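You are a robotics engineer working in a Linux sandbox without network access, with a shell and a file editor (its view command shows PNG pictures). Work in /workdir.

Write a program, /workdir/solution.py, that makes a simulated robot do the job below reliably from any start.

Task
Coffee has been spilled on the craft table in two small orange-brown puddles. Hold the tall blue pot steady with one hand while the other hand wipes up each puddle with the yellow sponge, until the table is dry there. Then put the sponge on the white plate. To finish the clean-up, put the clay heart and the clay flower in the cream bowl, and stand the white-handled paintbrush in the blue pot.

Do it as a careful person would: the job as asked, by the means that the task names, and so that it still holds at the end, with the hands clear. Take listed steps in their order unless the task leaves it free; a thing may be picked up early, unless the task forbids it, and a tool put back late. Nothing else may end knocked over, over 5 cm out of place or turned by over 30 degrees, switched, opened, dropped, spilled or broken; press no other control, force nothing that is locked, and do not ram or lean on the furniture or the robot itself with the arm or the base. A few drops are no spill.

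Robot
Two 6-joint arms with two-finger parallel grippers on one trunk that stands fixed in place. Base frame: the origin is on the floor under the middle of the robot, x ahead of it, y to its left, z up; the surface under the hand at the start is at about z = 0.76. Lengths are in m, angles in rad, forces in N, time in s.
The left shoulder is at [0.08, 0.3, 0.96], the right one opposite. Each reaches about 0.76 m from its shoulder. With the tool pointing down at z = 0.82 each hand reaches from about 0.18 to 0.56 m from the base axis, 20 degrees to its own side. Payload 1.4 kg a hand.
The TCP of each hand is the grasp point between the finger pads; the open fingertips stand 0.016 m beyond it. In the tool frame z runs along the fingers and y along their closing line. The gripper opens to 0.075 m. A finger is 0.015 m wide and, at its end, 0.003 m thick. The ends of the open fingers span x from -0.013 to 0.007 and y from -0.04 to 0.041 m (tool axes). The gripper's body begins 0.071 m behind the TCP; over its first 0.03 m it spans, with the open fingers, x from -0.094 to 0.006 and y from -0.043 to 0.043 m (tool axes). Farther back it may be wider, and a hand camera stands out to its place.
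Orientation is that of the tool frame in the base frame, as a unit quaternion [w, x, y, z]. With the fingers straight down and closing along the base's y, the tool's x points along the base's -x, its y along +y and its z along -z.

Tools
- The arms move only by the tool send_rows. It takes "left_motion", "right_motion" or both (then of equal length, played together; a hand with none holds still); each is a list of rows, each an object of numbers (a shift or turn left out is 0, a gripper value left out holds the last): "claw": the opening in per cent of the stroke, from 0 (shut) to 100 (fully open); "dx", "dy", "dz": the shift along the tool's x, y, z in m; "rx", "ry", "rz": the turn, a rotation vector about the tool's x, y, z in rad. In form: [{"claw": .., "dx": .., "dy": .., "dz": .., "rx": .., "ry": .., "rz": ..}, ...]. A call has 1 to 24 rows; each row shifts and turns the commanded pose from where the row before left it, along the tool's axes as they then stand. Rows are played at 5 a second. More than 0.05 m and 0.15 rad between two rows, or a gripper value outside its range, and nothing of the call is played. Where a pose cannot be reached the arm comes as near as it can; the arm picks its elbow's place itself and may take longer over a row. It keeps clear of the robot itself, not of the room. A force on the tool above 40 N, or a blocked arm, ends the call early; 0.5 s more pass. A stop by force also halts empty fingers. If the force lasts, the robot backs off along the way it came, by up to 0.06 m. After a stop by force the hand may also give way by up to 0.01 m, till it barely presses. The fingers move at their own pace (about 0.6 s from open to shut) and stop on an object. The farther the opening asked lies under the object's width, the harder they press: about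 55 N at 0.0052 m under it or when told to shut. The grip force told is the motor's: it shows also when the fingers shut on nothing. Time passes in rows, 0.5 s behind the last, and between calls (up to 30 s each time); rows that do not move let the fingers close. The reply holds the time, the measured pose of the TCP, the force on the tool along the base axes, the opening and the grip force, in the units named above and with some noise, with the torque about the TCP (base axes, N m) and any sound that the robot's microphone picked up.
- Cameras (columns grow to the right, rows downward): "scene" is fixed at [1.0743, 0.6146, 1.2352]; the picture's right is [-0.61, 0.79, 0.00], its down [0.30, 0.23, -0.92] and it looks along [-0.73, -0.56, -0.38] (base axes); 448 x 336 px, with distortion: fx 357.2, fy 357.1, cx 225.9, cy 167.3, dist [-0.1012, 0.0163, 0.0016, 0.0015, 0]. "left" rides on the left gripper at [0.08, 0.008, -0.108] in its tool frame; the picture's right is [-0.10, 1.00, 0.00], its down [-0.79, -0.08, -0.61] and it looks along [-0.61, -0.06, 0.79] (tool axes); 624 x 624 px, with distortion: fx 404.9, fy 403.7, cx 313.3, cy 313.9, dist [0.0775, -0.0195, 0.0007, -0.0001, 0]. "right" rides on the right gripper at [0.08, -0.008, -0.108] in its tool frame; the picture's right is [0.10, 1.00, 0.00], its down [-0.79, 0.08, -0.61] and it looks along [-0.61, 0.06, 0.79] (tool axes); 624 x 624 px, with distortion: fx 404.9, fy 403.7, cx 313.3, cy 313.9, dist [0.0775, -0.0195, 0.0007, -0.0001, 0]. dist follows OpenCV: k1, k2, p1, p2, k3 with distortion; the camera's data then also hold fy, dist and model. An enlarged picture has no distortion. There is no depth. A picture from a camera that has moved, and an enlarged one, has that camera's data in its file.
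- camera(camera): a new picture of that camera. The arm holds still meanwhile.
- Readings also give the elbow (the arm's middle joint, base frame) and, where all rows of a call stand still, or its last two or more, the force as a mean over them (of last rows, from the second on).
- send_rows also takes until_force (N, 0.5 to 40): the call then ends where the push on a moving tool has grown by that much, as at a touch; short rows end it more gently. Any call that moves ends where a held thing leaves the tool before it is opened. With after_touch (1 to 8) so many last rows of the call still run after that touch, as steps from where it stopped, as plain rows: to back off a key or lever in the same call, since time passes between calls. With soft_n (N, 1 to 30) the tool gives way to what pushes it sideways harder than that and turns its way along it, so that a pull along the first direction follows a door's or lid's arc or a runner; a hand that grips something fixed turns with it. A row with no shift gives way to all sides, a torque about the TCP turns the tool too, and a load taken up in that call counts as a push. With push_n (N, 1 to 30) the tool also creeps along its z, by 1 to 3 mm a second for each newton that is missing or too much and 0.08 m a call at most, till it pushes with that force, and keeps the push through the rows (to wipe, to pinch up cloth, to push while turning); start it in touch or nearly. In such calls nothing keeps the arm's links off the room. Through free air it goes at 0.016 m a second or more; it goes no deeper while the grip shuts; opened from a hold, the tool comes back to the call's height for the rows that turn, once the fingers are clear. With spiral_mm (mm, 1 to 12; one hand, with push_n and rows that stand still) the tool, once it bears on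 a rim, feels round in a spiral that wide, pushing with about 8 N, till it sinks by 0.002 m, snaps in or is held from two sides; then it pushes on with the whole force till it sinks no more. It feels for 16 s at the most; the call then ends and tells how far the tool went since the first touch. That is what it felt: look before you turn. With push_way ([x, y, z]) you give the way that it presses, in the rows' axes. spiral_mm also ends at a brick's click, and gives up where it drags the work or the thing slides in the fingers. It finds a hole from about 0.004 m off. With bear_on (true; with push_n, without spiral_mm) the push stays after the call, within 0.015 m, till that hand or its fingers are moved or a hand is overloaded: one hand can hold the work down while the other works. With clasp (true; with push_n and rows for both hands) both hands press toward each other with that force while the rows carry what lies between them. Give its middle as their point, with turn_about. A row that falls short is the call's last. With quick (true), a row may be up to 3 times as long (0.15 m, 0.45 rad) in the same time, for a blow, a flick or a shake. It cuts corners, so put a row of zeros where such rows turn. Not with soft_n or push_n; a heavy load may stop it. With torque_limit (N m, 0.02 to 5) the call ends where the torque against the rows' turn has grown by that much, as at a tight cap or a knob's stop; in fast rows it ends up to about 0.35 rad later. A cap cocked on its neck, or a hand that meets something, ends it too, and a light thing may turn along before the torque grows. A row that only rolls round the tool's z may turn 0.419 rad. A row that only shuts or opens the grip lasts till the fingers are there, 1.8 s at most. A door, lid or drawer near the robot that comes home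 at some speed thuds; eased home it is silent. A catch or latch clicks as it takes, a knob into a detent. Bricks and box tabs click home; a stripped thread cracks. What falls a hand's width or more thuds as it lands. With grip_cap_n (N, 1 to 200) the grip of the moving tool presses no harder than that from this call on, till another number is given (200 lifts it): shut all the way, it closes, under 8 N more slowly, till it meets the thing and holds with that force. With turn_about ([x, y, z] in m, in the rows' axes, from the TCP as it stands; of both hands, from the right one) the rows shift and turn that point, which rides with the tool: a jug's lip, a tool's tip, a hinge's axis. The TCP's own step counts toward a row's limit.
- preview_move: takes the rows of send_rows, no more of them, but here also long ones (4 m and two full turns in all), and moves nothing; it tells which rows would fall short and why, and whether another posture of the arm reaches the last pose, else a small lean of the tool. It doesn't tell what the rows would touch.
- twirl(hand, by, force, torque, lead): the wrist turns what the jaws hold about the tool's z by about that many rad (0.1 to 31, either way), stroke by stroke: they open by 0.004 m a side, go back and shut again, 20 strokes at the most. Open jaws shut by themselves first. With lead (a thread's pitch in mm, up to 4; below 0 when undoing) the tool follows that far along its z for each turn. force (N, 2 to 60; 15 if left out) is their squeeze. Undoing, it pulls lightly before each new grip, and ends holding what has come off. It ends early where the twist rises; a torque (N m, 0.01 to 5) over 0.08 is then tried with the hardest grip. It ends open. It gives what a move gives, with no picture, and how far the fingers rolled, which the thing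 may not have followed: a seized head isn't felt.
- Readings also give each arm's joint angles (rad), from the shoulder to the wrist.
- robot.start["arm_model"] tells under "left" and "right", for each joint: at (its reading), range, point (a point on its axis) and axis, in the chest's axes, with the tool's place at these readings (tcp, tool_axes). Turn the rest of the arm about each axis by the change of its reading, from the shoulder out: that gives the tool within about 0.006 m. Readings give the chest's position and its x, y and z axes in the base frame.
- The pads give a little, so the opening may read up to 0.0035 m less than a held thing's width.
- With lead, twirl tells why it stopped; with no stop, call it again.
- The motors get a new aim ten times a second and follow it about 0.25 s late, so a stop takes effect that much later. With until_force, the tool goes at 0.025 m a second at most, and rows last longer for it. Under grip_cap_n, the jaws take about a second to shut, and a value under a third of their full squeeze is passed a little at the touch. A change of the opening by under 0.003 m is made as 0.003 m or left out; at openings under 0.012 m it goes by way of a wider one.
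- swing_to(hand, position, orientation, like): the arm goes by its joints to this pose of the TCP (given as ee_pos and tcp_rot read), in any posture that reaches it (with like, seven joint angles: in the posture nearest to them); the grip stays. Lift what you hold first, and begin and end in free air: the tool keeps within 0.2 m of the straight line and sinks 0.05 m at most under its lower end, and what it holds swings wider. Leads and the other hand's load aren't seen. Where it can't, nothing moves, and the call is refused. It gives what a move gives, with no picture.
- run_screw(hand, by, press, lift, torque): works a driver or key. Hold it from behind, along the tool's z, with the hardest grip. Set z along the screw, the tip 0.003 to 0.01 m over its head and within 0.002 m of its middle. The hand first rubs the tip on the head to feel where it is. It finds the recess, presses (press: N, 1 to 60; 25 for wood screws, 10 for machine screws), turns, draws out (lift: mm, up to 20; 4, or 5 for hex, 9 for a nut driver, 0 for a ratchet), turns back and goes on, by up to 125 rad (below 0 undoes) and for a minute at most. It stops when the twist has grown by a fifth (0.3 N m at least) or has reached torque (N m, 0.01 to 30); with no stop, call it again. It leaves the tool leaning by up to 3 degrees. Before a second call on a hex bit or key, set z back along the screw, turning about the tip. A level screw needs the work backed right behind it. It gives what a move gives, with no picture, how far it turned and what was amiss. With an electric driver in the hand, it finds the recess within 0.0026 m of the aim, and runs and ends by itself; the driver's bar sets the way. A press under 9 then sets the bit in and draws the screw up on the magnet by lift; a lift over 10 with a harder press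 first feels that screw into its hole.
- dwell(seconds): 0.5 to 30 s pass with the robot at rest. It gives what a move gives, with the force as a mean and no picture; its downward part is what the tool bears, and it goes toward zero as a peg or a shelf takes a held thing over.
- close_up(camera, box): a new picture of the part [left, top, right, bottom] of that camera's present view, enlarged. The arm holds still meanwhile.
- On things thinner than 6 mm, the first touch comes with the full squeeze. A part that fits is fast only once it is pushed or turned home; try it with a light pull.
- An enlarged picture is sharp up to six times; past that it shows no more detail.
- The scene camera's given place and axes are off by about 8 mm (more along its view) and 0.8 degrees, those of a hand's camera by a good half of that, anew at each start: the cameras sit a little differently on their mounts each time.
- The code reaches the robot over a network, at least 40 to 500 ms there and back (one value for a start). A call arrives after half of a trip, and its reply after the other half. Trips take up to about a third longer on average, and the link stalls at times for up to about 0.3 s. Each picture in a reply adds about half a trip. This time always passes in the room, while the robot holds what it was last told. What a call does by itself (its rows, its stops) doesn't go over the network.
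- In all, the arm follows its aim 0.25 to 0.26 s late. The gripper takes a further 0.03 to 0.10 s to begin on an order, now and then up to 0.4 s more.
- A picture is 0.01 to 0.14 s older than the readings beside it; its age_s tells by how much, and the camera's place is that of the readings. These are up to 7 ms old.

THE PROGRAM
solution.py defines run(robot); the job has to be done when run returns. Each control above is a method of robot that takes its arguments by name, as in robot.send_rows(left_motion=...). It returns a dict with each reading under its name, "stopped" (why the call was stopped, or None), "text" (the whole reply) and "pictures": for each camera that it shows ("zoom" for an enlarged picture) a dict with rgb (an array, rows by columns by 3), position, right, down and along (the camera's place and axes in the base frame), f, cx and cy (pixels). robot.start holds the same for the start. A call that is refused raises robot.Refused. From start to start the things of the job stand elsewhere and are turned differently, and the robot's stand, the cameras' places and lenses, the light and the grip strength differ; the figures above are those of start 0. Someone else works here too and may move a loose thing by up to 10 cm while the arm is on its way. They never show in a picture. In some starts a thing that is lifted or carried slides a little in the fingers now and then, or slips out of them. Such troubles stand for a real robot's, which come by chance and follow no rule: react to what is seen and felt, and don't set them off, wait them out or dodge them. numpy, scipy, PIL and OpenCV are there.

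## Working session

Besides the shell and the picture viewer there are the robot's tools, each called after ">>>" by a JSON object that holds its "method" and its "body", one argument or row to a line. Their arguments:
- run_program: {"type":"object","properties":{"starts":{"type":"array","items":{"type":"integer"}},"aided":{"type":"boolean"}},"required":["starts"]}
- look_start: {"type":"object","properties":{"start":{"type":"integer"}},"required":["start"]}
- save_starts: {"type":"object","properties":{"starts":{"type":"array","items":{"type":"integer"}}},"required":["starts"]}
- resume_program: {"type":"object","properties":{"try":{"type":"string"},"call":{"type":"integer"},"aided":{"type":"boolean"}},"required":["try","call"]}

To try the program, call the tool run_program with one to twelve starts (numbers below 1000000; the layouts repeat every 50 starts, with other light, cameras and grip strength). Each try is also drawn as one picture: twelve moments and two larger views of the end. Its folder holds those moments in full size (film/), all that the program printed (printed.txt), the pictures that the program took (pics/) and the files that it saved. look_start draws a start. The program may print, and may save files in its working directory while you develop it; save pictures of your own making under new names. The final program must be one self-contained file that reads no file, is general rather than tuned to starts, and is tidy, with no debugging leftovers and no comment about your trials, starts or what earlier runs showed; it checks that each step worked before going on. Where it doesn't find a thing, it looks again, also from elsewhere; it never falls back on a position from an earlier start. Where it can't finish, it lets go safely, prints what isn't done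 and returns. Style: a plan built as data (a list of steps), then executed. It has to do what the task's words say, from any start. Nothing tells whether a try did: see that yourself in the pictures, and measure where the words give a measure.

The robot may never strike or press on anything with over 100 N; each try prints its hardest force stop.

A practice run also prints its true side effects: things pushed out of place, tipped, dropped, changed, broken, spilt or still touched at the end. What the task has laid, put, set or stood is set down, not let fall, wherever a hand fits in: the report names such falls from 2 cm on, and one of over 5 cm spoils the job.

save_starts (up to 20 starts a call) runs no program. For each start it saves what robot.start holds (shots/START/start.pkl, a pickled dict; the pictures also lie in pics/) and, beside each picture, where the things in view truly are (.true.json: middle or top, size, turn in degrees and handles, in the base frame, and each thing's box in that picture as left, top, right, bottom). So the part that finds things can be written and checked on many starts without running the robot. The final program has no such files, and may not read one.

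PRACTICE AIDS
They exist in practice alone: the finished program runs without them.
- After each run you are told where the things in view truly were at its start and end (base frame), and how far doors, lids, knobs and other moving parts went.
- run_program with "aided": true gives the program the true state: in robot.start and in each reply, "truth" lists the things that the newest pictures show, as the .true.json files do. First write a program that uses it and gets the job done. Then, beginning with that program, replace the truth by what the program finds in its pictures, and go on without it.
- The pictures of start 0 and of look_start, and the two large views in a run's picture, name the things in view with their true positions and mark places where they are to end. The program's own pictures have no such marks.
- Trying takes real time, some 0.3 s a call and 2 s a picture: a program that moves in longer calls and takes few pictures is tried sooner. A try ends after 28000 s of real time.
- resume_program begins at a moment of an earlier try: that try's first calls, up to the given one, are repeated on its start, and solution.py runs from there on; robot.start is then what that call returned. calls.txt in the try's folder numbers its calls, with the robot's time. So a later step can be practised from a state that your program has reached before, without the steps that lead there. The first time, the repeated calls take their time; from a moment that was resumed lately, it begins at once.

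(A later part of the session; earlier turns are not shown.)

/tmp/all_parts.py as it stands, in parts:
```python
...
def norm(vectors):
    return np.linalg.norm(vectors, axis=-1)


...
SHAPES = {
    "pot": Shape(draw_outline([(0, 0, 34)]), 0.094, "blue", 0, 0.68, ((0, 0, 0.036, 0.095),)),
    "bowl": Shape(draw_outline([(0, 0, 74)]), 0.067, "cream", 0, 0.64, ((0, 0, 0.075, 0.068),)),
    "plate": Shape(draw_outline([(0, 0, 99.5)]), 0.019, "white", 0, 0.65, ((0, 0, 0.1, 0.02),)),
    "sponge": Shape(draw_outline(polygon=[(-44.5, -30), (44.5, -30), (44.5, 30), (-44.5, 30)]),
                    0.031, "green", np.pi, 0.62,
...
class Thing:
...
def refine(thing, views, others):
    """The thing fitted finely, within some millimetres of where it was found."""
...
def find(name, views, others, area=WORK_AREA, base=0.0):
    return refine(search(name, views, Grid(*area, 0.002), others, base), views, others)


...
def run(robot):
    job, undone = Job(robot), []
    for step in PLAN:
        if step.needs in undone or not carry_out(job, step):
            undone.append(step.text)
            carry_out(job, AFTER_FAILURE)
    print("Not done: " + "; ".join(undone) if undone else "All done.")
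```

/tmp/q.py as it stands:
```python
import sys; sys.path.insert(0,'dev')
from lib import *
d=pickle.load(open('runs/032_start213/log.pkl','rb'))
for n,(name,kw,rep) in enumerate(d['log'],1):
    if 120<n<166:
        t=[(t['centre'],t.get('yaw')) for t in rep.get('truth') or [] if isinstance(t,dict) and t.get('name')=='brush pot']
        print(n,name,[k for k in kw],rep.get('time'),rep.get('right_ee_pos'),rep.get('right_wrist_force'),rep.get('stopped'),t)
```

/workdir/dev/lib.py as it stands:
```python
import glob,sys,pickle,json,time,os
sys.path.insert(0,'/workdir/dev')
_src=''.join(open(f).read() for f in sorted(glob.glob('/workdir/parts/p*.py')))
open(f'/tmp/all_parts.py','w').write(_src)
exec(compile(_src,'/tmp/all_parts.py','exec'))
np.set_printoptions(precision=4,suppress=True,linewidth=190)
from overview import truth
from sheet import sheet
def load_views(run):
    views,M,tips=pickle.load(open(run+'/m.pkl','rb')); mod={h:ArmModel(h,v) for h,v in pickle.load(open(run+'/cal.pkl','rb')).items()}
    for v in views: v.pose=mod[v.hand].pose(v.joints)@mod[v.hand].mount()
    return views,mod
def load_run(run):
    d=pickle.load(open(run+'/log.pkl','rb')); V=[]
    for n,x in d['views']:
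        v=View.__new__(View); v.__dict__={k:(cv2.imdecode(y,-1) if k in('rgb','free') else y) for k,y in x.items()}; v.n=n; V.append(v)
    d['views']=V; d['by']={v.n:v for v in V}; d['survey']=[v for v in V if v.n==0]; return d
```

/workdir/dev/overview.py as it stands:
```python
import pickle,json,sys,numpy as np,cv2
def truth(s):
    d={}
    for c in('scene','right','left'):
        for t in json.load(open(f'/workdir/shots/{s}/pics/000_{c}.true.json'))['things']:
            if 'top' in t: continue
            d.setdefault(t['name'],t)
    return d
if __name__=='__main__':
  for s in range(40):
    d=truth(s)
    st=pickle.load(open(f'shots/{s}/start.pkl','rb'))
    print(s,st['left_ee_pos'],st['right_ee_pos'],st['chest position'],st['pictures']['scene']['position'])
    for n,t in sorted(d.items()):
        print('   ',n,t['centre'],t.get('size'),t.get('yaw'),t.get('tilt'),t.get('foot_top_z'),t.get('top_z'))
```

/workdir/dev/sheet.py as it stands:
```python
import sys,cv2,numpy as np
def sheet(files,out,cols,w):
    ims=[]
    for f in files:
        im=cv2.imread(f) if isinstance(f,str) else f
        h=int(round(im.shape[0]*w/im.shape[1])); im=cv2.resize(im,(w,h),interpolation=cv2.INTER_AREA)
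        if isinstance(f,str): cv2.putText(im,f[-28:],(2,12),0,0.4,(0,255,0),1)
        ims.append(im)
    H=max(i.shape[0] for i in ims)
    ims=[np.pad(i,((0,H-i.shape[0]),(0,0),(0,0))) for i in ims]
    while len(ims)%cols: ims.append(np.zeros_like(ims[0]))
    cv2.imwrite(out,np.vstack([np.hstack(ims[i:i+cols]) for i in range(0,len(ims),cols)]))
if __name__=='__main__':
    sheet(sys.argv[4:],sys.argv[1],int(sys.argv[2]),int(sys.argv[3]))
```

```bash
cd /workdir && sed -i "s/t\['centre'\]/t.get('centre')/" /tmp/q.py && python /tmp/q.py | cut -c1-190
```

```text
121 send_rows ['right_motion'] 281.2 [0.5117, -0.34, 0.7897] [-1.8, 0.7, -2.1] None [([0.546, -0.134, 0.808], 75.0), (None, 75.0)]
122 send_rows ['right_motion'] 282.2 [0.513, -0.3399, 0.7898] [-3.4, -0.6, -1.2] None [([0.546, -0.134, 0.808], 75.0), (None, 75.0)]
123 send_rows ['right_motion', 'grip_cap_n'] 283.6 [0.5142, -0.3397, 0.7904] [3.9, 0.7, -1.9] None [([0.546, -0.134, 0.808], 75.0), (None, 75.0)]
124 send_rows ['right_motion'] 286.0 [0.5095, -0.3401, 0.864] [-0.3, 0.4, -1.8] None [([0.546, -0.134, 0.808], 75.0), (None, 75.0)]
125 send_rows ['right_motion'] 289.6 [0.5131, -0.3572, 0.8956] [-3.4, 0.7, -0.3] None [([0.546, -0.134, 0.808], 75.0), (None, 75.0)]
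126 camera ['camera'] None None None None [([0.546, -0.134, 0.808], 75.0), (None, 75.0)]
127 send_rows ['right_motion'] 295.6 [0.2955, -0.355, 0.9735] [2.5, 0.8, 1.1] None [([0.546, -0.134, 0.808], 75.0), (None, 75.0)]
128 send_rows ['right_motion'] 305.7 [0.5989, -0.0442, 0.8701] [-9.3, -4.3, 0.9] None [([0.546, -0.134, 0.808], 75.0), (None, 75.0)]
129 send_rows ['right_motion'] 306.9 [0.6039, -0.0421, 0.8508] [-4.2, -2.9, 0.6] None [([0.546, -0.134, 0.808], 75.0), (None, 75.0)]
130 send_rows ['right_motion', 'grip_cap_n'] 308.9 [0.6035, -0.0417, 0.8509] [0.6, 0.2, -0.2] None [([0.546, -0.134, 0.808], 75.0), (None, 75.0)]
131 camera ['camera'] None None None None [([0.546, -0.134, 0.808], 75.0), (None, 75.0)]
132 send_rows ['right_motion'] 311.7 [0.6444, -0.0273, 0.7999] [-10.2, -4.3, 1.4] None [([0.546, -0.134, 0.808], 75.0), (None, 75.0)]
133 send_rows ['right_motion'] 312.7 [0.6451, -0.0283, 0.7958] [-6.9, -3.6, 1.6] None [([0.546, -0.134, 0.808], 75.0), (None, 75.0)]
134 camera ['camera'] None None None None [([0.546, -0.134, 0.808], 75.0), (None, 75.0)]
135 send_rows ['right_motion'] 315.0 [0.647, -0.0303, 0.7728] [-13.3, -6.2, 2.8] None [([0.546, -0.134, 0.808], 75.0), (None, 75.0)]
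136 send_rows ['right_motion'] 316.0 [0.6469, -0.0296, 0.7717] [4.6, 2.4, 1.4] None [([0.546, -0.134, 0.808], 75.0), (None, 75.0)]
137 send_rows ['right_motion', 'grip_cap_n'] 317.7 [0.6453, -0.0267, 0.7711] [-3.2, -0.6, 2.5] None [([0.546, -0.134, 0.808], 75.0), (None, 75.0)]
138 send_rows ['right_motion'] 320.6 [0.6053, -0.0438, 0.8352] [8.6, 3.7, -2.1] None [([0.546, -0.134, 0.808], 75.0), (None, 75.0)]
139 send_rows ['right_motion'] 326.1 [0.4711, -0.0228, 0.8089] [2.7, 1.6, -1.7] None [([0.546, -0.134, 0.808], 75.0), (None, 75.0)]
140 send_rows ['right_motion'] 327.4 [0.4724, -0.0214, 0.8033] [0.3, -0.8, 1.4] None [([0.546, -0.134, 0.808], 75.0), (None, 75.0)]
141 send_rows ['right_motion'] 328.6 [0.471, -0.0228, 0.784] [-0.9, 0.7, 0.7] None [([0.546, -0.134, 0.808], 75.0), (None, 75.0)]
142 send_rows ['right_motion'] 330.0 [0.4747, -0.0185, 0.7707] [-2.4, -1.9, 2.4] None [([0.546, -0.134, 0.808], 75.0), (None, 75.0)]
143 send_rows ['right_motion'] 331.2 [0.4785, -0.0153, 0.7701] [-2.1, -2.3, 4.1] None [([0.546, -0.134, 0.808], 75.0), (None, 75.0)]
144 send_rows ['right_motion'] 332.3 [0.4792, -0.0158, 0.7705] [0.1, 0.9, -0.8] None [([0.546, -0.134, 0.808], 75.0), (None, 75.0)]
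145 send_rows ['right_motion'] 333.3 [0.4791, -0.0158, 0.7708] [2.5, 2.5, -3.0] None [([0.546, -0.134, 0.808], 75.0), (None, 75.0)]
146 send_rows ['right_motion'] 334.3 [0.4775, -0.0159, 0.7708] [2.1, 0.0, -3.3] None [([0.546, -0.134, 0.808], 75.0), (None, 75.0)]
147 send_rows ['right_motion'] 335.3 [0.4756, -0.017, 0.7711] [4.9, 3.0, -2.9] None [([0.546, -0.134, 0.808], 75.0), (None, 75.0)]
148 send_rows ['right_motion', 'grip_cap_n'] 337.5 [0.4765, -0.0192, 0.7707] [-1.5, -1.0, 0.3] None [([0.546, -0.134, 0.808], 75.0), (None, 75.0)]
149 send_rows ['right_motion'] 339.0 [0.4718, -0.0222, 0.8093] [-1.4, -1.0, -2.2] None [([0.546, -0.134, 0.808], 75.0), (None, 75.0)]
150 send_rows ['right_motion'] 344.4 [0.4764, -0.0294, 0.9371] [-4.8, -3.9, -1.6] None [([0.546, -0.134, 0.808], 75.0), (None, 75.0)]
151 camera ['camera'] None None None None [([0.546, -0.134, 0.808], 75.0), (None, 75.0)]
152 send_rows ['right_motion'] 355.0 [0.3166, -0.3463, 0.9714] [4.6, 0.2, 1.8] None [([0.546, -0.134, 0.808], 75.0), (None, 75.0)]
153 send_rows ['right_motion'] 356.3 [0.2971, -0.3572, 0.9705] [2.4, -0.9, 1.4] None [([0.546, -0.134, 0.808], 75.0), (None, 75.0)]
154 send_rows ['right_motion'] 362.3 [0.4879, -0.0096, 0.8583] [-5.1, -4.5, -0.9] None [([0.637, -0.12, 0.808], 74.0), (None, 74.0)]
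155 send_rows ['right_motion'] 363.3 [0.4879, -0.0096, 0.8584] [-3.8, -2.4, 0.2] None [([0.637, -0.12, 0.808], 74.0), (None, 74.0)]
156 send_rows ['right_motion', 'grip_cap_n'] 365.6 [0.4883, -0.0106, 0.8586] [0.5, -0.3, 0.0] None [([0.637, -0.12, 0.808], 74.0), (None, 74.0)]
157 camera ['camera'] None None None None [([0.637, -0.12, 0.808], 74.0), (None, 74.0)]
158 send_rows ['right_motion'] 368.4 [0.5226, 0.0158, 0.8006] [-3.1, -3.0, 1.3] None [([0.637, -0.12, 0.808], 74.0), (None, 74.0)]
159 send_rows ['right_motion'] 369.4 [0.5227, 0.0164, 0.7964] [2.2, 1.8, 0.1] None [([0.637, -0.12, 0.808], 74.0), (None, 74.0)]
160 camera ['camera'] None None None None [([0.637, -0.12, 0.808], 74.0), (None, 74.0)]
161 send_rows ['right_motion'] 371.8 [0.5227, 0.019, 0.7748] [-3.4, -3.1, 2.6] None [([0.637, -0.12, 0.808], 74.0), (None, 74.0)]
162 send_rows ['right_motion'] 372.8 [0.523, 0.0184, 0.7747] [1.1, 0.9, 1.7] None [([0.637, -0.12, 0.808], 74.0), (None, 74.0)]
163 send_rows ['right_motion'] 373.8 [0.5228, 0.0187, 0.7745] [-5.3, -4.2, 3.3] None [([0.637, -0.12, 0.808], 74.0), (None, 74.0)]
164 send_rows ['right_motion'] 374.7 [0.5229, 0.0183, 0.7745] [2.7, 1.7, 4.6] None [([0.637, -0.12, 0.808], 74.0), (None, 74.0)]
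165 send_rows ['right_motion', 'grip_cap_n'] 376.1 [0.5209, 0.0212, 0.7736] [-6.3, -3.3, 5.3] None [([0.637, -0.12, 0.808], 74.0), (None, 74.0)]
```

```bash
cd /workdir && for f in runs/0[1-3]*/trace.txt; do grep -H "TRUTH moved \(pot\|bowl\|plate\)" $f | awk -F: '{print $1, $2}' | python3 -c "
import sys,re
for l in sys.stdin:
    a=re.findall(r'\[([^\]]*)\]',l); p=list(map(float,a[1].split())); q=list(map(float,a[2].split()))
    if ((p[0]-q[0])**2+(p[1]-q[1])**2)**.5>.02: print(l.strip()[5:].replace('/trace.txt',''))
"; done; ls -d runs/0[1-3]*/trace.txt | wc -l; cat parts/p6_plan.py
```

```text
013_start16 [39]    TRUTH moved pot [ 0.586 -0.099  0.808] [ 0.598 -0.04   0.808] 166.0 0
013_start16 [64]    TRUTH moved pot [ 0.599 -0.035  0.808] [ 0.573 -0.106  0.808] 161.0 1
014_start78 [143]    TRUTH moved pot [ 0.544 -0.176  0.809] [ 0.511 -0.182  0.809] 143.0 2
014_start80 [42]    TRUTH moved pot [ 0.536 -0.139  0.808] [ 0.537 -0.075  0.808] 85.0 0
014_start80 [69]    TRUTH moved pot [ 0.536 -0.069  0.808] [ 0.52  -0.139  0.808] 92.0 1
014_start81 [130]    TRUTH moved bowl [ 0.5   -0.363  0.856] [ 0.483 -0.33   0.886] -100.0 29
014_start81 [138]    TRUTH moved bowl [ 0.468 -0.342  0.875] [ 0.494 -0.379  0.877] 144.0 29
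014_start81 [139]    TRUTH moved bowl [ 0.494 -0.379  0.877] [ 0.512 -0.389  0.872] 111.0 30
014_start81 [141]    TRUTH moved bowl [ 0.512 -0.389  0.872] [ 0.582 -0.472  0.904] 131.0 39
014_start81 [143]    TRUTH moved bowl [ 0.582 -0.472  0.904] [ 0.51  -0.393  0.861] 110.0 32
014_start81 [145]    TRUTH moved bowl [ 0.51  -0.393  0.861] [ 0.568 -0.412  0.915] 99.0 32
014_start81 [147]    TRUTH moved bowl [ 0.568 -0.412  0.915] [ 0.559 -0.348  0.91 ] 75.0 32
014_start81 [149]    TRUTH moved bowl [ 0.559 -0.348  0.91 ] [ 0.503 -0.28   0.92 ] 79.0 30
014_start81 [151]    TRUTH moved bowl [ 0.503 -0.28   0.92 ] [ 0.564 -0.421  0.892] 71.0 37
014_start81 [153]    TRUTH moved bowl [ 0.564 -0.421  0.892] [ 0.411 -0.374  0.927] 108.0 31
014_start81 [155]    TRUTH moved bowl [ 0.411 -0.374  0.927] [ 0.501 -0.456  0.872] 169.0 19
014_start81 [157]    TRUTH moved bowl [ 0.501 -0.456  0.872] [ 0.615 -0.283  0.901] -99.0 37
014_start81 [159]    TRUTH moved bowl [ 0.615 -0.283  0.901] [ 0.492 -0.255  0.98 ] 122.0 23
014_start81 [162]    TRUTH moved bowl [ 0.492 -0.255  0.98 ] [ 0.502 -0.51   0.923] 118.0 34
014_start81 [164]    TRUTH moved bowl [ 0.502 -0.51   0.923] [ 0.595 -0.539  0.902] 94.0 39
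014_start81 [166]    TRUTH moved bowl [ 0.595 -0.539  0.902] [ 0.521 -0.11   0.905] -113.0 30
014_start81 [167]    TRUTH moved bowl [ 0.521 -0.11   0.905] [ 0.506 -0.08   0.909] -98.0 33
014_start81 [169]    TRUTH moved bowl [ 0.506 -0.08   0.909] [ 0.599 -0.139  0.946] -82.0 38
014_start81 [171]    TRUTH moved bowl [ 0.599 -0.139  0.946] [0.472 0.055 0.884] -59.0 38
014_start81 [178]    TRUTH moved bowl [0.472 0.055 0.884] [ 0.44  -0.357  1.036] -139.0 24
014_start81 [180]    TRUTH moved bowl [ 0.44  -0.357  1.036] [ 0.444 -0.389  1.043] -112.0 23
014_start81 [182]    TRUTH moved bowl [ 0.444 -0.389  1.043] [ 0.49  -0.412  1.015] -113.0 21
014_start81 [184]    TRUTH moved bowl [ 0.49  -0.412  1.015] [ 0.447 -0.243  1.044] -116.0 34
014_start81 [186]    TRUTH moved bowl [ 0.447 -0.243  1.044] [ 0.339 -0.353  1.042] -141.0 26
014_start81 [188]    TRUTH moved bowl [ 0.339 -0.353  1.042] [ 0.417 -0.378  1.02 ] -149.0 40
014_start81 [190]    TRUTH moved bowl [ 0.417 -0.378  1.02 ] [ 0.485 -0.308  1.044] -92.0 35
014_start81 [192]    TRUTH moved bowl [ 0.485 -0.308  1.044] [ 0.414 -0.386  1.106] -150.0 40
014_start81 [194]    TRUTH moved bowl [ 0.414 -0.386  1.106] [ 0.404 -0.198  1.101] -78.0 39
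014_start81 [198]    TRUTH moved bowl [ 0.404 -0.197  1.101] [ 0.52  -0.15   1.049] -86.0 48
014_start81 [205]    TRUTH moved bowl [ 0.52  -0.15   1.048] [ 0.313 -0.357  0.964] 177.0 28
014_start81 [206]    TRUTH moved bowl [ 0.313 -0.357  0.964] [-137.988   -6.847  -59.97 ] 176.0 26
014_start88 [43]    TRUTH moved pot [ 0.563 -0.092  0.808] [ 0.543 -0.029  0.808] 180.0 0
014_start88 [45]    TRUTH moved pot [ 0.543 -0.028  0.808] [0.533 0.001 0.808] -180.0 0
014_start88 [72]    TRUTH moved pot [0.536 0.004 0.809] [ 0.545 -0.077  0.81 ] 177.0 5
015_start58 [43]    TRUTH moved pot [ 0.52  -0.106  0.808] [ 0.464 -0.079  0.808] -39.0 0
015_start66 [143]    TRUTH moved pot [ 0.587 -0.101  0.808] [ 0.576 -0.083  0.808] 164.0 1
015_start78 [156]    TRUTH moved pot [ 0.537 -0.178  0.809] [ 0.504 -0.182  0.809] 153.0 2
015_start9 [103]    TRUTH moved bowl [ 0.525 -0.424  0.794] [ 0.581 -0.355  0.794] -10.0 0
015_start9 [172]    TRUTH moved bowl [ 0.615 -0.342  0.808] [ 0.589 -0.351  0.794] -7.0 0
015_start9 [205]    TRUTH moved bowl [ 0.622 -0.34   0.808] [ 0.597 -0.35   0.794] 1.0 0
018_start10 [40]    TRUTH moved pot [ 0.48  -0.108  0.809] [ 0.476 -0.142  0.808] -20.0 2
018_start50 [40]    TRUTH moved pot [ 0.404 -0.207  0.808] [ 0.403 -0.173  0.808] 81.0 0
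018_start52 [34]    TRUTH moved pot [ 0.467 -0.101  0.808] [ 0.419 -0.162  0.808] -34.0 0
018_start52 [50]    TRUTH moved pot [ 0.42  -0.164  0.809] [ 0.357 -0.163  0.809] -34.0 3
019_start20 [153]    TRUTH moved pot [ 0.441 -0.105  0.808] [ 0.497 -0.048  0.808] 17.0 0
021_start116 [136]    TRUTH moved pot [ 0.588 -0.097  0.808] [ 0.543 -0.143  0.808] 166.0 0
027_start170 [43]    TRUTH moved pot [ 0.438 -0.105  0.808] [ 0.531 -0.096  0.808] 22.0 0
028_start155 [175]    TRUTH moved pot [ 0.468 -0.195  0.809] [ 0.491 -0.188  0.809] -174.0 2
028_start165 [44]    TRUTH moved pot [ 0.477 -0.147  0.808] [ 0.544 -0.131  0.808] -130.0 0
028_start166 [147]    TRUTH moved pot [ 0.574 -0.078  0.808] [ 0.498 -0.137  0.808] 172.0 0
029_start175 [44]    TRUTH moved pot [ 0.455 -0.055  0.808] [ 0.525 -0.124  0.808] 100.0 0
029_start178 [137]    TRUTH moved pot [ 0.537 -0.174  0.809] [ 0.506 -0.18   0.809] 163.0 2
032_start184 [47]    TRUTH moved pot [ 0.427 -0.148  0.808] [ 0.388 -0.098  0.808] -100.0 0
032_start213 [154]    TRUTH moved pot [ 0.546 -0.134  0.808] [ 0.637 -0.12   0.808] 74.0 0
032_start216 [129]    TRUTH moved pot [ 0.587 -0.098  0.808] [ 0.599 -0.042  0.808] 168.0 0
032_start228 [141]    TRUTH moved pot [ 0.545 -0.171  0.809] [ 0.511 -0.178  0.809] 164.0 3
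124
# -------------------------------------------------------------------------- grasps

PAD = np.array([(x, 0, 0.016 - up) for up in np.arange(0, 0.04, 0.001)
                for x in np.arange(0.0065, -0.008 - 0.8 * up, -0.001)])


@dataclass(frozen=True)
class Handling:
    """How a thing is taken between the fingers."""
    tips: float         # height of the fingertips over the table
    top: float          # height up to which the pads touch it
    force: float
    most_lean: float    # of the fingers' broad side towards the table
    give: float = 0.0   # how much narrower it may get in the grip


HANDLING = {"pot": Handling(0.072, 0.095, 20, 10 * DEG),
            "bowl": Handling(0.052, 0.068, 20, 10 * DEG),
            "sponge": Handling(0.011, 0.032, 8.5, 20 * DEG, 0.035),
            "heart": Handling(0.003, 0.009, 30, 25 * DEG),
            "flower": Handling(0.002, 0.013, FULL_SQUEEZE, 15 * DEG),
            "brush": Handling(0.002, 0.009, FULL_SQUEEZE, 30 * DEG)}


@dataclass(eq=False)
class Grasp:
    name: str
    points: np.ndarray  # of the thing, in its frame
    hold: np.ndarray    # the tool's pose in the thing's frame
    width: float
    cost: float

    @property
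    def opening(self):
        return min(self.width + 0.026, FULL_OPENING)

    @property
    def release(self):
        return min(self.width + 0.01 + HANDLING[self.name].give, FULL_OPENING)

    @property
    def load(self):
        """Points of the held thing in the tool frame."""
        return apply(np.linalg.inv(self.hold), self.points)

    def is_like(self, other):
        return self.name == other.name and abs(self.hold[:3, 1] @ other.hold[:3, 1]) > np.cos(18 * DEG)


def rim_pinches(outline):
    """Pinches of a flat thing's rim that still hold when they are aimed some millimetres off."""
    rim = np.vstack([outline + (np.roll(outline, 1, 0) - outline) * k / 8 for k in range(8)])
    offsets = np.arange(-0.04, 0.04, 0.001)
    for angle in np.arange(0, np.pi, 5 * DEG):
        axes = turn("z", angle)[:2, :2]
        along, across = (rim @ axes).T
        touched = abs(across - offsets[:, None]) < 0.006
        high, low = np.where(touched, along, -1).argmax(1), np.where(touched, along, 1).argmin(1)
        width = along[high] - along[low]
        chord = np.arctan2(across[high] - across[low], width)
        slant = np.max([abs(chord + np.arctan(np.gradient(along[end], offsets))) for end in (high, low)], 0)
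        fails = (slant > 25 * DEG) | (width > 0.066) | (width < 0.04)
        leeway = abs(offsets[:, None] - offsets[fails]).min(1)
        k = leeway.argmax()
        if leeway[k] > 0.0045:
            middle = axes @ (along[low[k]] + width[k] / 2, offsets[k])
            yield *middle, angle, width[k], 0.008 / leeway[k] + slant[k] + 0.025 / (FULL_OPENING - width[k])


def pinches(name):
    """Where a thing can be pinched, in its own frame: x, y, closing direction, width and cost."""
    if name in HOLLOWS:
        radius = HOLLOWS[name][-1][0] + 0.002
        return [(*radius * heading(angle), angle, 0.005, 0) for angle in np.arange(0, 2 * np.pi, 15 * DEG)]
    if name == "sponge":
        return [(x, 0, np.pi / 2, 0.06, 25 * abs(x)) for x in (-0.012, 0, 0.012)]
    if name == "brush":
        return [(x, 0, np.pi / 2, 0.007, 10 * abs(x - 0.03) + (abs(x) > 0.06))
                for x in (-0.07, -0.045, -0.02, 0, 0.02, 0.035, 0.05, 0.068)]
    return list(rim_pinches(SHAPES[name].outline))


@lru_cache
def grasps(name):
    handling, points, found = HANDLING[name], SHAPES[name].points, []
    places, flare = pinches(name), np.eye(4)
    if name in HOLLOWS:
        slope = np.arctan2(*np.diff(HOLLOWS[name], axis=0)[-1])
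        flare = shift(z=handling.top) @ turn("y", slope) @ shift(z=-handling.top)
    for tilt in np.arange(-handling.most_lean, 46 * DEG, 5 * DEG):
        pad = apply(tool_pose((0, 0, 0), 0, tilt), PAD)
        rise = handling.tips - pad[:, 2].min()
        touching = pad[pad[:, 2] + rise < handling.top, 0]
        back = touching.min() + np.ptp(touching) / 2 if name in HOLLOWS else touching.mean()
        found += [Grasp(name, points, shift(x, y) @ turn("z", angle) @ flare @ turn("z", side)
                        @ tool_pose((-back, 0, rise), 0, tilt), width, cost + 0.5 * tilt**2)
                  for x, y, angle, width, cost in places for side in (-np.pi / 2, np.pi / 2)]
    return found


def grasps_of(thing):
    """The grasps for a thing as it now lies."""
    if thing.upturned is None:
        return grasps(thing.name)
    tipped = (replace(grasp, points=apply(thing.upturned, grasp.points), hold=thing.upturned @ grasp.hold @ MIRROR)
              for grasp in grasps(thing.name))
    return [grasp for grasp in tipped if apply(grasp.hold, OPEN_TIPS)[:, 2].min() > 0.008]


# ------------------------------------------------------------------------- targets

SQUEEZED_SPONGE = (0.033, 0.02)     # half length and half width of what it surely touches


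@dataclass
class Target:
    """Ways to bring a held thing somewhere: for each, the thing's poses in order, and a cost."""
    ways: np.ndarray
    costs: np.ndarray
    upright: bool = False       # the thing ends standing, so the hand has to leave it sideways


def tightness(gap):
    """The cost of passing something this closely."""
    return np.where(gap > 0.003, 0.008 / np.clip(gap, 0.003, 0.04) - 0.2, np.inf)


def lowered(poses, height):
    """Ways that come straight down on each of the poses from this height."""
    return shift(z=np.linspace(height, 0, 4)) @ poses[:, None]


def lying_in(name, dish, layer):
    """The thing laid in the middle of a dish, on a layer of what lies there already."""
    yaw, tip_x, tip_y = every(np.arange(0, 360, 15) * DEG, (-0.15, 0, 0.15), (-0.15, 0, 0.15))
    poses = turn("x", tip_x) @ turn("y", tip_y) @ turn("z", yaw)
    points, wall = apply(poses, SHAPES[name].points), np.array(HOLLOWS[dish.name])
    floor = np.maximum(np.interp(norm(points[..., :2]), *wall.T), wall[0, 1] + layer)
    rest = shift(*dish.xy, TABLE + (floor - points[..., 2]).max(1)) @ poses
    return Target(lowered(rest, wall[-1, 1] + 0.015 - layer), 4 * np.hypot(tip_x, tip_y))


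def standing_in(pot):
    """The brush stood on its handle's end on the pot's floor, leaning a little."""
    toward, lean, spin = every(np.arange(0, 360, 45), (8, 16), np.arange(0, 360, 15)) * DEG
    foot = shift(*pot.xy, TABLE + HOLLOWS["pot"][0][1]) @ turn("z", toward) @ shift(-0.045 * np.tan(lean))
    rest = foot @ turn("y", lean - np.pi / 2) @ turn("x", spin) @ shift(BRUSH_HALF, 0, -SHAPES["brush"].level)
    return Target(lowered(rest, 0.115), 1.5 * lean, upright=True)


def leaning_in(pot):
    """The poses in which the brush may come to rest against the pot's rim."""
    toward, lean, aside = every(np.arange(0, 360, 3) * DEG, np.arange(6, 36, 1.5) * DEG, (-0.004, 0, 0.004))
    rim = shift(*pot.xy, TABLE + SHAPES["pot"].level) @ turn("z", toward) @ shift(0.028, aside)
    return rim @ turn("y", lean - np.pi / 2) @ shift(BRUSH_HALF - 0.09 / np.cos(lean), 0, -SHAPES["brush"].level)


def gap_of_thing(name, poses, things):
    return gap_to_things(at_height(apply(poses, SHAPES[name].points), 0.0), things)


def wiping(puddle, things):
    """The sponge set down at one corner of a puddle and led round it, over all of its edge."""
    ways, costs = [], []
    for yaw, (margin, cost) in product(np.arange(0, 360, 10) * DEG, ((0.012, 0), (0.004, 0.6), (-0.004, 1.5))):
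        local = puddle @ turn("z", yaw)[:2, :2]
        spare = SQUEEZED_SPONGE - np.ptp(local, axis=0) / 2
        half = np.maximum(-spare, 0.008) + margin
        for ahead in {0.0, max(spare[0] - 0.005, 0.0)}:     # a small stain may also go under one end
            middle = (local.min(0) + local.max(0)) / 2 - (ahead, 0)
            lap = middle + half * [(-1, -1), (-1, -1), (-1, 0), (-1, 1), (0, 1), (1, 1), (1, 0), (1, -1), (0, -1)]
            ways.append(turn("z", yaw) @ shift(*lap.T, TABLE + np.r_[0.03, np.zeros(8)]))
            costs.append(cost + 10 * ahead)
    ways = np.array(ways)
    return Target(ways, costs + tightness(gap_of_thing("sponge", ways, things).min(1) + 0.004))


# ------------------------------------------------------------------------ planning

SAFE_HEIGHT = 0.105     # over the table, clear of anything that may stand on it
COST = itemgetter(0)    # of an option


class Job:
    """The arms, what is known about the table, and how to get about on it."""

    def __init__(self, robot):
        self.robot = robot
        self.arms = {hand: Arm(robot, hand) for hand in SIDE}
        self.views = []             # of the table as it was at first
        self.things = {}            # what stands on the table itself
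        self.lost = set()           # things whose place is only a guess
        self.doubts = Counter()     # how often a close view has not shown a thing
        self.failed_grasps = []
        self.homes = {}             # where the things stood at first
        self.put_away = []
        self.puddles = []           # the points of each puddle that is still wet
        self.moved_last = None
        self.bare = (0.2, 0.9)      # x from the table's front edge to the mat

    def other(self, arm):
        return next(other for other in self.arms.values() if other is not arm)

    def holder(self, name):
        return next((arm for arm in self.arms.values() if arm.grasp and arm.grasp.name == name), None)

    def free_arms(self):
        return [arm for arm in self.arms.values() if arm is not self.holder("pot")]

    def lose(self, thing):
        self.things[thing.name] = thing
        self.lost.add(thing.name)

    def distrust(self, name):
        """Something is amiss at this thing: it and its neighbours are to be looked at again."""
        self.lost |= {thing.name for thing in self.besides() if not self.holder(thing.name)
                      and norm(thing.xy - self.things[name].xy) < SHAPES[thing.name].size + 0.18}

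    def besides(self, *names):
        return [thing for thing in self.things.values() if thing.name not in names]

    def gaps(self, arm, poses, balls, ignore=None):
        """How far the arm stays from table, things and other arm at these tool poses; fingertips may touch the table."""
        placed, other = arm_balls(arm.hand, poses, balls), self.other(arm)
        taken = arm_balls(other.hand, np.array([other.pose, *other.way_out, *other.reserved]), other.balls)
        x, _, z, radius = np.moveaxis(placed, -1, 0)
        over_table = np.where(radius > 0.004, z - TABLE, 1)
        over_mat = np.maximum(self.bare[1] + 0.005 - x, z - TABLE - 0.005)
        return np.stack([(np.minimum(over_table, over_mat) - radius).min(-1),
                         gap_to_things(placed, self.besides(ignore)),
                         gap_to_balls(placed, taken.reshape(-1, 4)) - 0.015], -1)

    def way_costs(self, arm, ways, balls, limits, ignore=None):
        """The cost of each way of tool poses; infinite if it is blocked or costs more than its limit."""
        room = joint_room(arm.model.joints(ways)).min(1)
        costs = np.where(room > 0.05, 0.06 / np.clip(room, 0.05, 0.6) - 0.1, np.inf)
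        open_ways = costs < limits
        if open_ways.any():
            costs[open_ways] += tightness(self.gaps(arm, ways[open_ways], balls, ignore).min((1, 2)))
        return np.where(costs < limits, costs, np.inf)

    def best_way(self, arm, grasp, target, limit=np.inf):
        """The cost and the tool poses of the best way to a target with this grasp."""
        ways = target.ways @ grasp.hold
        whole = np.concatenate([ways, backing_off(ways[:, -1])], 1) if target.upright else ways
        costs = target.costs + self.way_costs(arm, whole, hand_balls(arm.hand, grasp.release),
                                              min(limit, 99) - target.costs, grasp.name)
        return costs.min(), ways[costs.argmin()]

    def open_grasps(self, thing, arms):
        """The cost, arm and grasp of each way to take a thing, cheapest first."""
        candidates, options = grasps_of(thing), []
        ways = approach(thing.pose @ np.array([grasp.hold for grasp in candidates]))
        for arm in arms:
            balls = hand_balls(arm.hand, max(grasp.opening for grasp in candidates))
            options += [(cost + grasp.cost + sum(map(grasp.is_like, self.failed_grasps)), arm, grasp)
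                        for cost, grasp in zip(self.way_costs(arm, ways, balls, np.inf, thing.name), candidates)]
        return sorted((option for option in options if np.isfinite(option[0])), key=COST)

    def best_grasp(self, thing, arms, targets):
        """The cost, arm and grasp with which a thing is best taken and brought to all the targets."""
        best = (np.inf, None, None)
        for cost, arm, grasp in self.open_grasps(thing, arms):
            for k, target in enumerate(targets):
                least = sum(later.costs.min() for later in targets[k:])
                if cost + least + 0.1 >= best[0]:
                    break
                cost += self.best_way(arm, grasp, target, best[0] - cost)[0]
            else:
                best = min(best, (cost, arm, grasp), key=COST)
        return best

    def room_for(self, name, points):
        """How much bare, dry table a thing has round it, for each placing of its points."""
        room = [gap_to_things(at_height(points, 0.0), self.besides(name)),
                points[..., 0].min(-1) - self.bare[0] - 0.01, self.bare[1] + 0.02 - points[..., 0].max(-1)]
        return np.min(room + [cKDTree(wet).query(points[..., :2])[0].min(-1) for wet in self.puddles], 0)

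    def lying_costs(self, name, poses, arms, targets):
        """For each pose in which a thing might be left on the table: the cost of going on from there."""
        room = self.room_for(name, apply(poses, SHAPES[name].points))
        free, costs = room > 0.01, np.full(len(poses), np.inf)
        for arm, grasp in product(arms, grasps(name)[::3] if free.any() else []):
            first = self.way_costs(arm, approach(poses[free] @ grasp.hold), hand_balls(arm.hand, grasp.opening),
                                   costs[free] - grasp.cost, name)
            if np.isfinite(first).any():
                onward = sum(self.best_way(arm, grasp, target)[0] for target in targets)
                costs[free] = np.minimum(costs[free], grasp.cost + 2 * first + onward)
        return costs + tightness(room - 0.007)

    def parking(self, name, arms, targets):
        """The thing laid on bare table, where it can be taken anew and brought to the targets."""
        x, y, yaw = every(np.linspace(*self.bare, 7)[1:-1], np.arange(-0.42, 0.43, 0.06), np.arange(0, 360, 30) * DEG)
        poses = shift(x, y, TABLE) @ turn("z", yaw)
        return Target(lowered(poses, 0.05), self.lying_costs(name, poses, arms, targets))

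    def best_push(self, thing, arms, targets):
        """The cost, arm and tool poses for sliding a thing with shut fingers to where it can be grasped."""
        toward, length = every(np.arange(0, 360, 20) * DEG, (0.03, 0.05, 0.075, 0.1, 0.13))
        slides = shift(*(np.linspace(0, length, 5).T * heading(toward).T[..., None]))
        costs = 10 * length + self.lying_costs(thing.name, slides[:, -1] @ thing.pose, arms, targets)
        costs += tightness(gap_of_thing(thing.name, slides[:, 1:] @ thing.pose, self.besides(thing.name)).min(1))
        yaw, tilt, roll, slack = every(np.arange(-90, 91, 15) * DEG, np.arange(0, 61, 7.5) * DEG,
                                       np.arange(-90, 91, 45) * DEG, (0.014, 0.022, 0.032))
        best = (np.inf, None, None)
        for arm, k in product(self.free_arms(), np.flatnonzero(np.isfinite(costs))):
            along, across = ((thing.rim[:, :2] - thing.xy) @ turn("z", toward[k])[:2, :2]).T
            behind = thing.xy + (along[abs(across) < 0.015].min() - slack)[:, None] * heading(toward[k])
            start = tool_pose(at_height(behind, 0.0), azimuth(arm.hand, thing.xy) + yaw, tilt, roll=roll)
            start[:, 2, 3] = TABLE + 0.004 - apply(start, PAD)[..., 2].min(1)
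            touch = shift(*(slack - 0.004) * heading(toward[k])[:, None]) @ start
            ways = np.concatenate([approach(start), slides[k, 1:] @ touch[:, None]], 1)
            balls = hand_balls(arm.hand, 0.0)
            total = costs[k] + 40 * slack + tightness(gap_to_things(place_balls(start, balls), [thing]))
            total += self.way_costs(arm, ways, balls, min(best[0], 99) - total, thing.name)
            best = min(best, (total.min(), arm, ways[total.argmin()]), key=COST)
        return best

    def aside(self, dish, thing, arms, targets):
        """A dish slid to about where it stood at first, so that it is out of a thing's way."""
        toward, length = every(np.arange(0, 360, 30) * DEG, (0.018, 0.034))
        places = self.homes[dish.name] + length[:, None] * heading(toward)
        slides = shift(*np.linspace((0, 0), places - dish.xy, 4).T)
        points = apply(slides, dish.hull())
        gaps = gap_to_things(at_height(points, 0.0), self.besides(dish.name))
        costs = (np.where(norm(places - dish.xy) > 0.013, 25 * length, np.inf)
                 + tightness(self.room_for(dish.name, points[:, -1]))
                 + tightness(gaps[:, 1:].min(1) - np.minimum(gaps[:, 0], 0)))
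        for k in np.flatnonzero(np.isfinite(costs)):
            self.things[dish.name] = replace(dish, xy=places[k])
            costs[k] += self.best_grasp(thing, arms, targets())[0]
        self.things[dish.name] = dish
        return Target(slides @ dish.pose, costs)

    def route(self, arm, goal, height):
        """Joint readings to pass on the shortest clear way to a tool pose, at this height if possible."""
        balls, ends = arm.balls, np.array([arm.aim, arm.model.joints(goal)])

        def room_at(joints):
            poses = arm.model.pose(joints)
            return poses[:, :3, 3], self.gaps(arm, poses, balls), gap_to_table(place_balls(poses, balls))

        def detours(pose):
            up, back, tilt = every((0.035, 0.07, 0.11, 0.16), (0, 0.03, 0.08), (0, 0.35))
            frame = shift(*pose[:3, 3]) @ turn("z", azimuth(arm.hand, pose[:3, 3]))
            joints = arm.model.joints(frame @ shift(-back, 0, up) @ turn("y", -tilt) @ np.linalg.inv(frame) @ pose)
            return list(np.clip(joints[joint_room(joints) > -0.25], JOINT_LOW + 0.04, JOINT_HIGH - 0.04))

        @lru_cache(None)
        def leg(a, b):
            """The least gap and height between two nodes; near the ends, less is asked for."""
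            places, gaps, heights = room_at(joint_line(nodes[a], nodes[b], 0.05))
            away = places[:, None] - end_places
            tight = gaps < (end_gaps - 0.002 + 0.15 * norm(away)[..., None]).min(1)
            low = heights < (end_heights - 0.004 + 0.7 * norm(away[..., :2])).min(1)
            return gaps[tight].min(initial=1), heights[low].min(initial=1)

        end_places, end_gaps, end_heights = room_at(ends)
        outward = [ends[0], *detours(arm.model.pose(ends[0])), arm.model.joints(rest_pose(arm.hand))]
        nodes = outward + detours(goal) + [ends[1]]
        routes = [(0, a, b, len(nodes) - 1) for a in range(len(outward)) for b in range(len(outward), len(nodes))]
        routes.sort(key=lambda route: joint_distance(np.diff([nodes[k] for k in route], axis=0)).sum())
        for needed, route in product(((0.028, height), (0.015, height), (0.015, 0.02), (0.006, 0.01)), routes):
            if all(np.greater(leg(a, b), needed).all() for a, b in (route[:2], route[2:], route[1:3])):
                return [nodes[k] for k in sorted(set(route))]
        raise Blocked(f"the {arm.hand} arm has no clear way")

    def move(self, arm, goal):
        corners = self.route(arm, goal, 0.03 if arm is self.holder("sponge") else SAFE_HEIGHT)
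        step, self.moved_last = 0.08 if arm.grasp else 0.12, arm
        arm.drive(np.vstack([[*joint_line(a, b, step), b] for a, b in zip(corners, corners[1:])]))


def rest_pose(hand):
    return tool_pose((0.3, 0.36 * SIDE[hand], 0.98), 0.25 * SIDE[hand], 5 * DEG)


def approach(poses):
    """Ways down to each grasping pose, from where the hand's camera sees what lies under the fingers."""
    slant = np.maximum(-poses[..., 2, 0], 0)
    hover = shift(z=0.065 + 0.05 * slant) @ poses @ shift(0.012 + 0.04 * slant, 0, -0.012)
    return np.stack([hover, shift(z=0.025) @ poses, poses], -3)


def out_from_under(thing, bowl):
    """The shift that takes a thing from under the bowl's overhang, if it lies there."""
    nearest = min(thing.rim[:, :2] - bowl.xy, key=norm)
    return shift(*nearest * max((SHAPES["bowl"].size + 0.006) / norm(nearest) - 1, 0))


def backing_off(poses):
    """Ways on which the open fingers come off a standing thing."""
    return np.stack([shift(z=0.015) @ poses, shift(z=0.025) @ poses @ shift(z=-0.06)], -3)
```

```bash
cd /workdir && cat parts/p4_room.py parts/p5_arm.py; nproc
```

```text
# ----------------------------------------------------------------------- clearance
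# The robot and what it holds are balls (x, y, z, radius); things are upright cylinders.

FULL_OPENING = 0.075
FINGER_SLICES = ((0.0143, -0.008, 0.0034), (0.005, -0.015, 0.005), (-0.005, -0.024, 0.007),
                 (-0.017, -0.035, 0.011), (-0.03, -0.05, 0.016), (-0.044, -0.072, 0.022),
                 (-0.058, -0.094, 0.025))                        # z, far edge in x, thickness
HOLLOWS = {"pot": ((0, 0.004), (0.029, 0.004), (0.031, 0.095)),    # inner walls as (radius, height)
           "bowl": ((0, 0.008), (0.034, 0.008), (0.053, 0.022), (0.065, 0.043), (0.071, 0.068)),
           "plate": ((0, 0.009), (0.06, 0.009), (0.1, 0.02))}


def hand_balls(hand, opening):
    """The hand in the tool frame: fingers, slide, motors, and the camera on its stalk."""
    balls = [(x, side * (opening + thick) / 2, z, thick / 2)
             for side in (-1, 1) for z, edge, thick in FINGER_SLICES
             for x in np.linspace(edge + thick / 2, 0.0065 - thick / 2, 2 + int(-edge / 0.02))]
    balls += [(x, y, -0.08, 0.014) for x in np.linspace(-0.082, -0.006, 4) for y in (-0.032, 0, 0.032)]
    balls += [(-0.044, 0, z, 0.032) for z in (-0.11, -0.145, -0.18)]
    balls += [(x, 0.005 * SIDE[hand], -0.12, 0.008) for x in (0, 0.02, 0.04, 0.06)]
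    return np.array(balls + [(0.086, 0.008 * SIDE[hand], -0.116, 0.019)])


def place_balls(pose, balls):
    centres = apply(pose, balls[:, :3])
    return at_height(centres, balls[:, 3])


def arm_balls(hand, pose, balls):
    """The given balls of the tool frame, with those of wrist and forearm, in the base frame."""
    elbow, pitch, wrist, _ = link_frames(hand, inverse(hand, pose))
    return np.concatenate([place_balls(pose, balls),
                           place_balls(wrist, np.array([[0, 0, 0.06, 0.044]])),
                           place_balls(pitch, np.array([[0, 0, 0, 0.048]])),
                           place_balls(elbow, np.array([[x, 0, 0.06, 0.04] for x in (0, 0.06, 0.12, 0.18)]))], -2)


def gap_to_things(balls, things):
    """Least distance from the balls to the things; leading axes of balls are kept."""
    gap = np.full(balls.shape[:-2], 1.0)
    up = balls[..., 2] - TABLE
    for thing in things:
        for k, (x, y, radius, height) in enumerate(thing.solids):
            out = np.hypot(balls[..., 0] - x, balls[..., 1] - y)
            beside, above = out - radius, up - height
            away = np.where((beside > 0) & (above > 0), np.hypot(beside, above), np.maximum(beside, above))
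            if k == 0 and thing.name in HOLLOWS:
                wall = np.array(HOLLOWS[thing.name])
                runs = np.diff(wall, axis=0) / norm(np.diff(wall, axis=0))[:, None]
                within = [(up - z) * dr - (out - r) * dz for (r, z), (dr, dz) in zip(wall, runs)]
                away = np.maximum(away, np.min(within, 0))
            gap = np.minimum(gap, (away - balls[..., 3]).min(-1))
    return gap


def gap_to_table(balls):
    return (balls[..., 2] - balls[..., 3]).min(-1) - TABLE


def gap_to_balls(balls, others):
    """Least distance from the balls to other balls, up to 0.06 m."""
    flat = balls.reshape(-1, 4)
    gap = np.full(len(flat), 0.06)
    near = np.flatnonzero(np.isfinite(cKDTree(others[:, :3]).query(flat[:, :3], distance_upper_bound=0.15)[0]))
    for part in np.array_split(near, 1 + len(near) // 2000):
        gap[part] = (cdist(flat[part, :3], others[:, :3]) - others[:, 3]).min(1) - flat[part, 3]
    return gap.reshape(balls.shape[:-1]).min(-1)


def line(start, end, step=0.015):
    """Poses from just after start to end, on a straight line and turning evenly."""
    twist = twist_between(start, end)
    count = max(1, int(np.ceil(max(norm(twist[:3]), 0.15 * norm(twist[3:])) / step)))
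    return np.array([start @ twist_pose(twist * k / count) for k in range(1, count + 1)])


def joint_distance(change):
    return norm(change * (2, 2, 1.5, 1, 1, 1))


def joint_line(start, end, step):
    count = max(1, int(np.ceil(joint_distance(end - start) / step)))
    return np.linspace(start, end, count + 1)[1:]


# ---------------------------------------------------------------------------- arms

FULL_SQUEEZE = 200      # the grip cap that stands for none


class Trouble(Exception):
    """A step did not go as planned, and may be tried again."""


class Blocked(Trouble):
    """An arm has not moved, because something is in its way."""


class Stuck(Exception):
    """A step cannot be done."""


class Arm:
    """One arm, moved and read in the corrected base frame."""
    LAG = np.array([0.015, 0.03, 0.03, 0.03, 0.02, 0.02])      # most that free joints trail their aim

    def __init__(self, robot, hand):
        self.robot, self.hand, self.model = robot, hand, ArmModel(hand)
        self.read(robot.start)
        self.aim = self.joints
        self.grasp = None
        self.way_out = []           # poses that lead back from a thing into free air
        self.reserved = []

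    def read(self, reply):
        w, x, y, z = reply[f"{self.hand}_tcp_rot"]
        self.joints = inverse(self.hand, make_pose(reply[f"{self.hand}_ee_pos"], Rotation.from_quat([x, y, z, w])))
        self.opening = reply[f"{self.hand}_grip_width"]
        self.squeeze = reply[f"{self.hand}_finger_force"]

    @property
    def pose(self):
        return self.model.pose(self.joints)

    @property
    def balls(self):
        """The hand and what it carries; a dish that it holds stays on the table."""
        balls, carries = hand_balls(self.hand, self.opening), self.grasp and self.grasp.name not in HOLLOWS
        return np.vstack([balls, at_height(self.grasp.load, 0.0)]) if carries else balls

    @property
    def held(self):
        """The held thing, as it would lie on the table under the hand."""
        pose = self.pose @ np.linalg.inv(self.grasp.hold)
        return Thing(self.grasp.name, pose[:2, 3], np.arctan2(pose[1, 0], pose[0, 0]))

    @contextmanager
    def reserving(self, poses):
        """Keep the other arm out of the room that this one needs at these poses."""
        self.reserved = poses
        try:
            yield
        finally:
            self.reserved = []

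    def send(self, rows, **options):
        reply = self.robot.send_rows(**{f"{self.hand}_motion": rows}, **options)
        self.read(reply)
        hitch = reply["stopped"] or "out of reach" in reply["text"] and f"the {self.hand} hand fell short"
        if hitch:
            self.aim = self.joints
        return hitch

    def drive(self, path):
        """Play a path of joint readings."""
        while len(path):
            part, path = path[:24], path[24:]
            poses = forward(self.hand, np.array([self.aim, *part]))
            self.aim = part[-1]
            hitch = self.send([dict(zip(("dx", "dy", "dz", "rx", "ry", "rz"), twist_between(a, b).tolist()))
                               for a, b in zip(poses, poses[1:])])
            if hitch:
                raise Trouble(hitch)

    def follow(self, *poses, step=0.012):
        """Lead the aim through the poses on straight lines."""
        corners = [self.model.pose(self.aim), *poses]
        self.drive(self.model.joints(np.vstack([line(a, b, step) for a, b in zip(corners, corners[1:])])))

    def slide(self, pose, step=0.008):
        """Go straight to the pose, keeping the lead that the aim now has over the soft joints."""
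        lead = np.clip(self.aim - self.joints, -self.LAG, self.LAG)
        self.drive(self.model.joints(line(self.pose, pose, step)) + lead)

    def settle(self, pose, tolerance=0.0015):
        for _ in range(3):
            if norm(twist_between(self.pose, pose)[:3]) > tolerance:
                self.slide(pose)

    def grip(self, opening, force=FULL_SQUEEZE):
        self.send([{"claw": float(np.clip(100 * opening / FULL_OPENING, 0, 100))}, {"dx": 0}], grip_cap_n=force)

    def open_to(self, opening):
        if abs(self.opening - opening) > 0.002:
            self.grip(opening)

    def withdraw(self):
        way, self.way_out = self.way_out, []
        if way:
            self.follow(*way, step=0.01)

    def locate(self, view):
        """Give a view its true pose, and mask what the hand and its load hide in it."""
        tool = self.model.pose(view.joints)
        view.pose = tool @ self.model.mount()
        parts = [np.array(list(product((-0.094, 0.008), (-0.075, 0.075), (-0.056, -0.09))))]
        parts += [np.array([(x, side * y, z) for z, edge, thick in FINGER_SLICES + ((0.016, -0.008, 0.003),)
                            for x in (edge, 0.0065) for y in (self.opening / 2, self.opening / 2 + thick)])
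                  for side in (-1, 1)]
        if self.grasp:
            parts.append(1.15 * self.grasp.load)
        hidden = np.zeros_like(view.free)
        for part in parts:
            pixels = np.clip(view.project(apply(tool, part)), -9000, 9000).astype(np.int32)
            cv2.fillConvexPoly(hidden, cv2.convexHull(pixels), 1)
        view.free = (~grow(hidden, round(0.008 * view.focal[0]))).astype(np.uint8)
        return view

    def picture(self):
        return View(self.robot.camera(camera=self.hand)["pictures"][self.hand], self.hand)


2
```

```bash
cd /workdir && cat > dev/t_track.py <<'E'
# false alarms / detections of pot and bowl in all views
import sys; sys.path.insert(0,'dev')
from lib import *
from multiprocessing import Pool
N=dict(pot='brush pot',bowl='cereal bowl')
def one(run):
    d=load_run(run); out=[]; cur={}; T={}
    for n,(name,kw,rep) in enumerate(d['log'],1):
        for t in rep.get('truth') or []:
            if isinstance(t,dict) and 'centre' in t:
                for k,v in N.items():
                    if t['name']==v: cur[k]=np.array(t['centre'][:2])
        T[n]=dict(cur)
    for v in d['views']:
        if not v.n or len(T[v.n])<2: continue
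        th={k:Thing(k,p,0.) for k,p in T[v.n].items()}
        for k,t in th.items():
            others=[o for o in th.values() if o is not t]; reach=SHAPES[k].size+.1
            here=refine(t,[v],others); best=find(k,[v],others,(t.xy-reach,t.xy+reach))
            out.append((run[5:],v.n,k,here.in_view,here.fit,best.in_view,best.fit,norm(best.xy-here.xy),norm(here.xy-t.xy)))
    return out
if __name__=='__main__':
    runs=[r for r in sorted(glob.glob('runs/0*')) if r[5:8] in('027','028','029','032') and os.path.exists(r+'/log.pkl')]
    with Pool(4) as p: R=sum(p.map(one,runs),[])
    pickle.dump(R,open('/tmp/track.pkl','wb')); print(len(runs),len(R))
E
export OMP_NUM_THREADS=1 OPENBLAS_NUM_THREADS=1; time timeout 550 python dev/t_track.py
```

```text
48 3160
real	1m20.173s
user	2m28.742s
sys	0m5.771s
```

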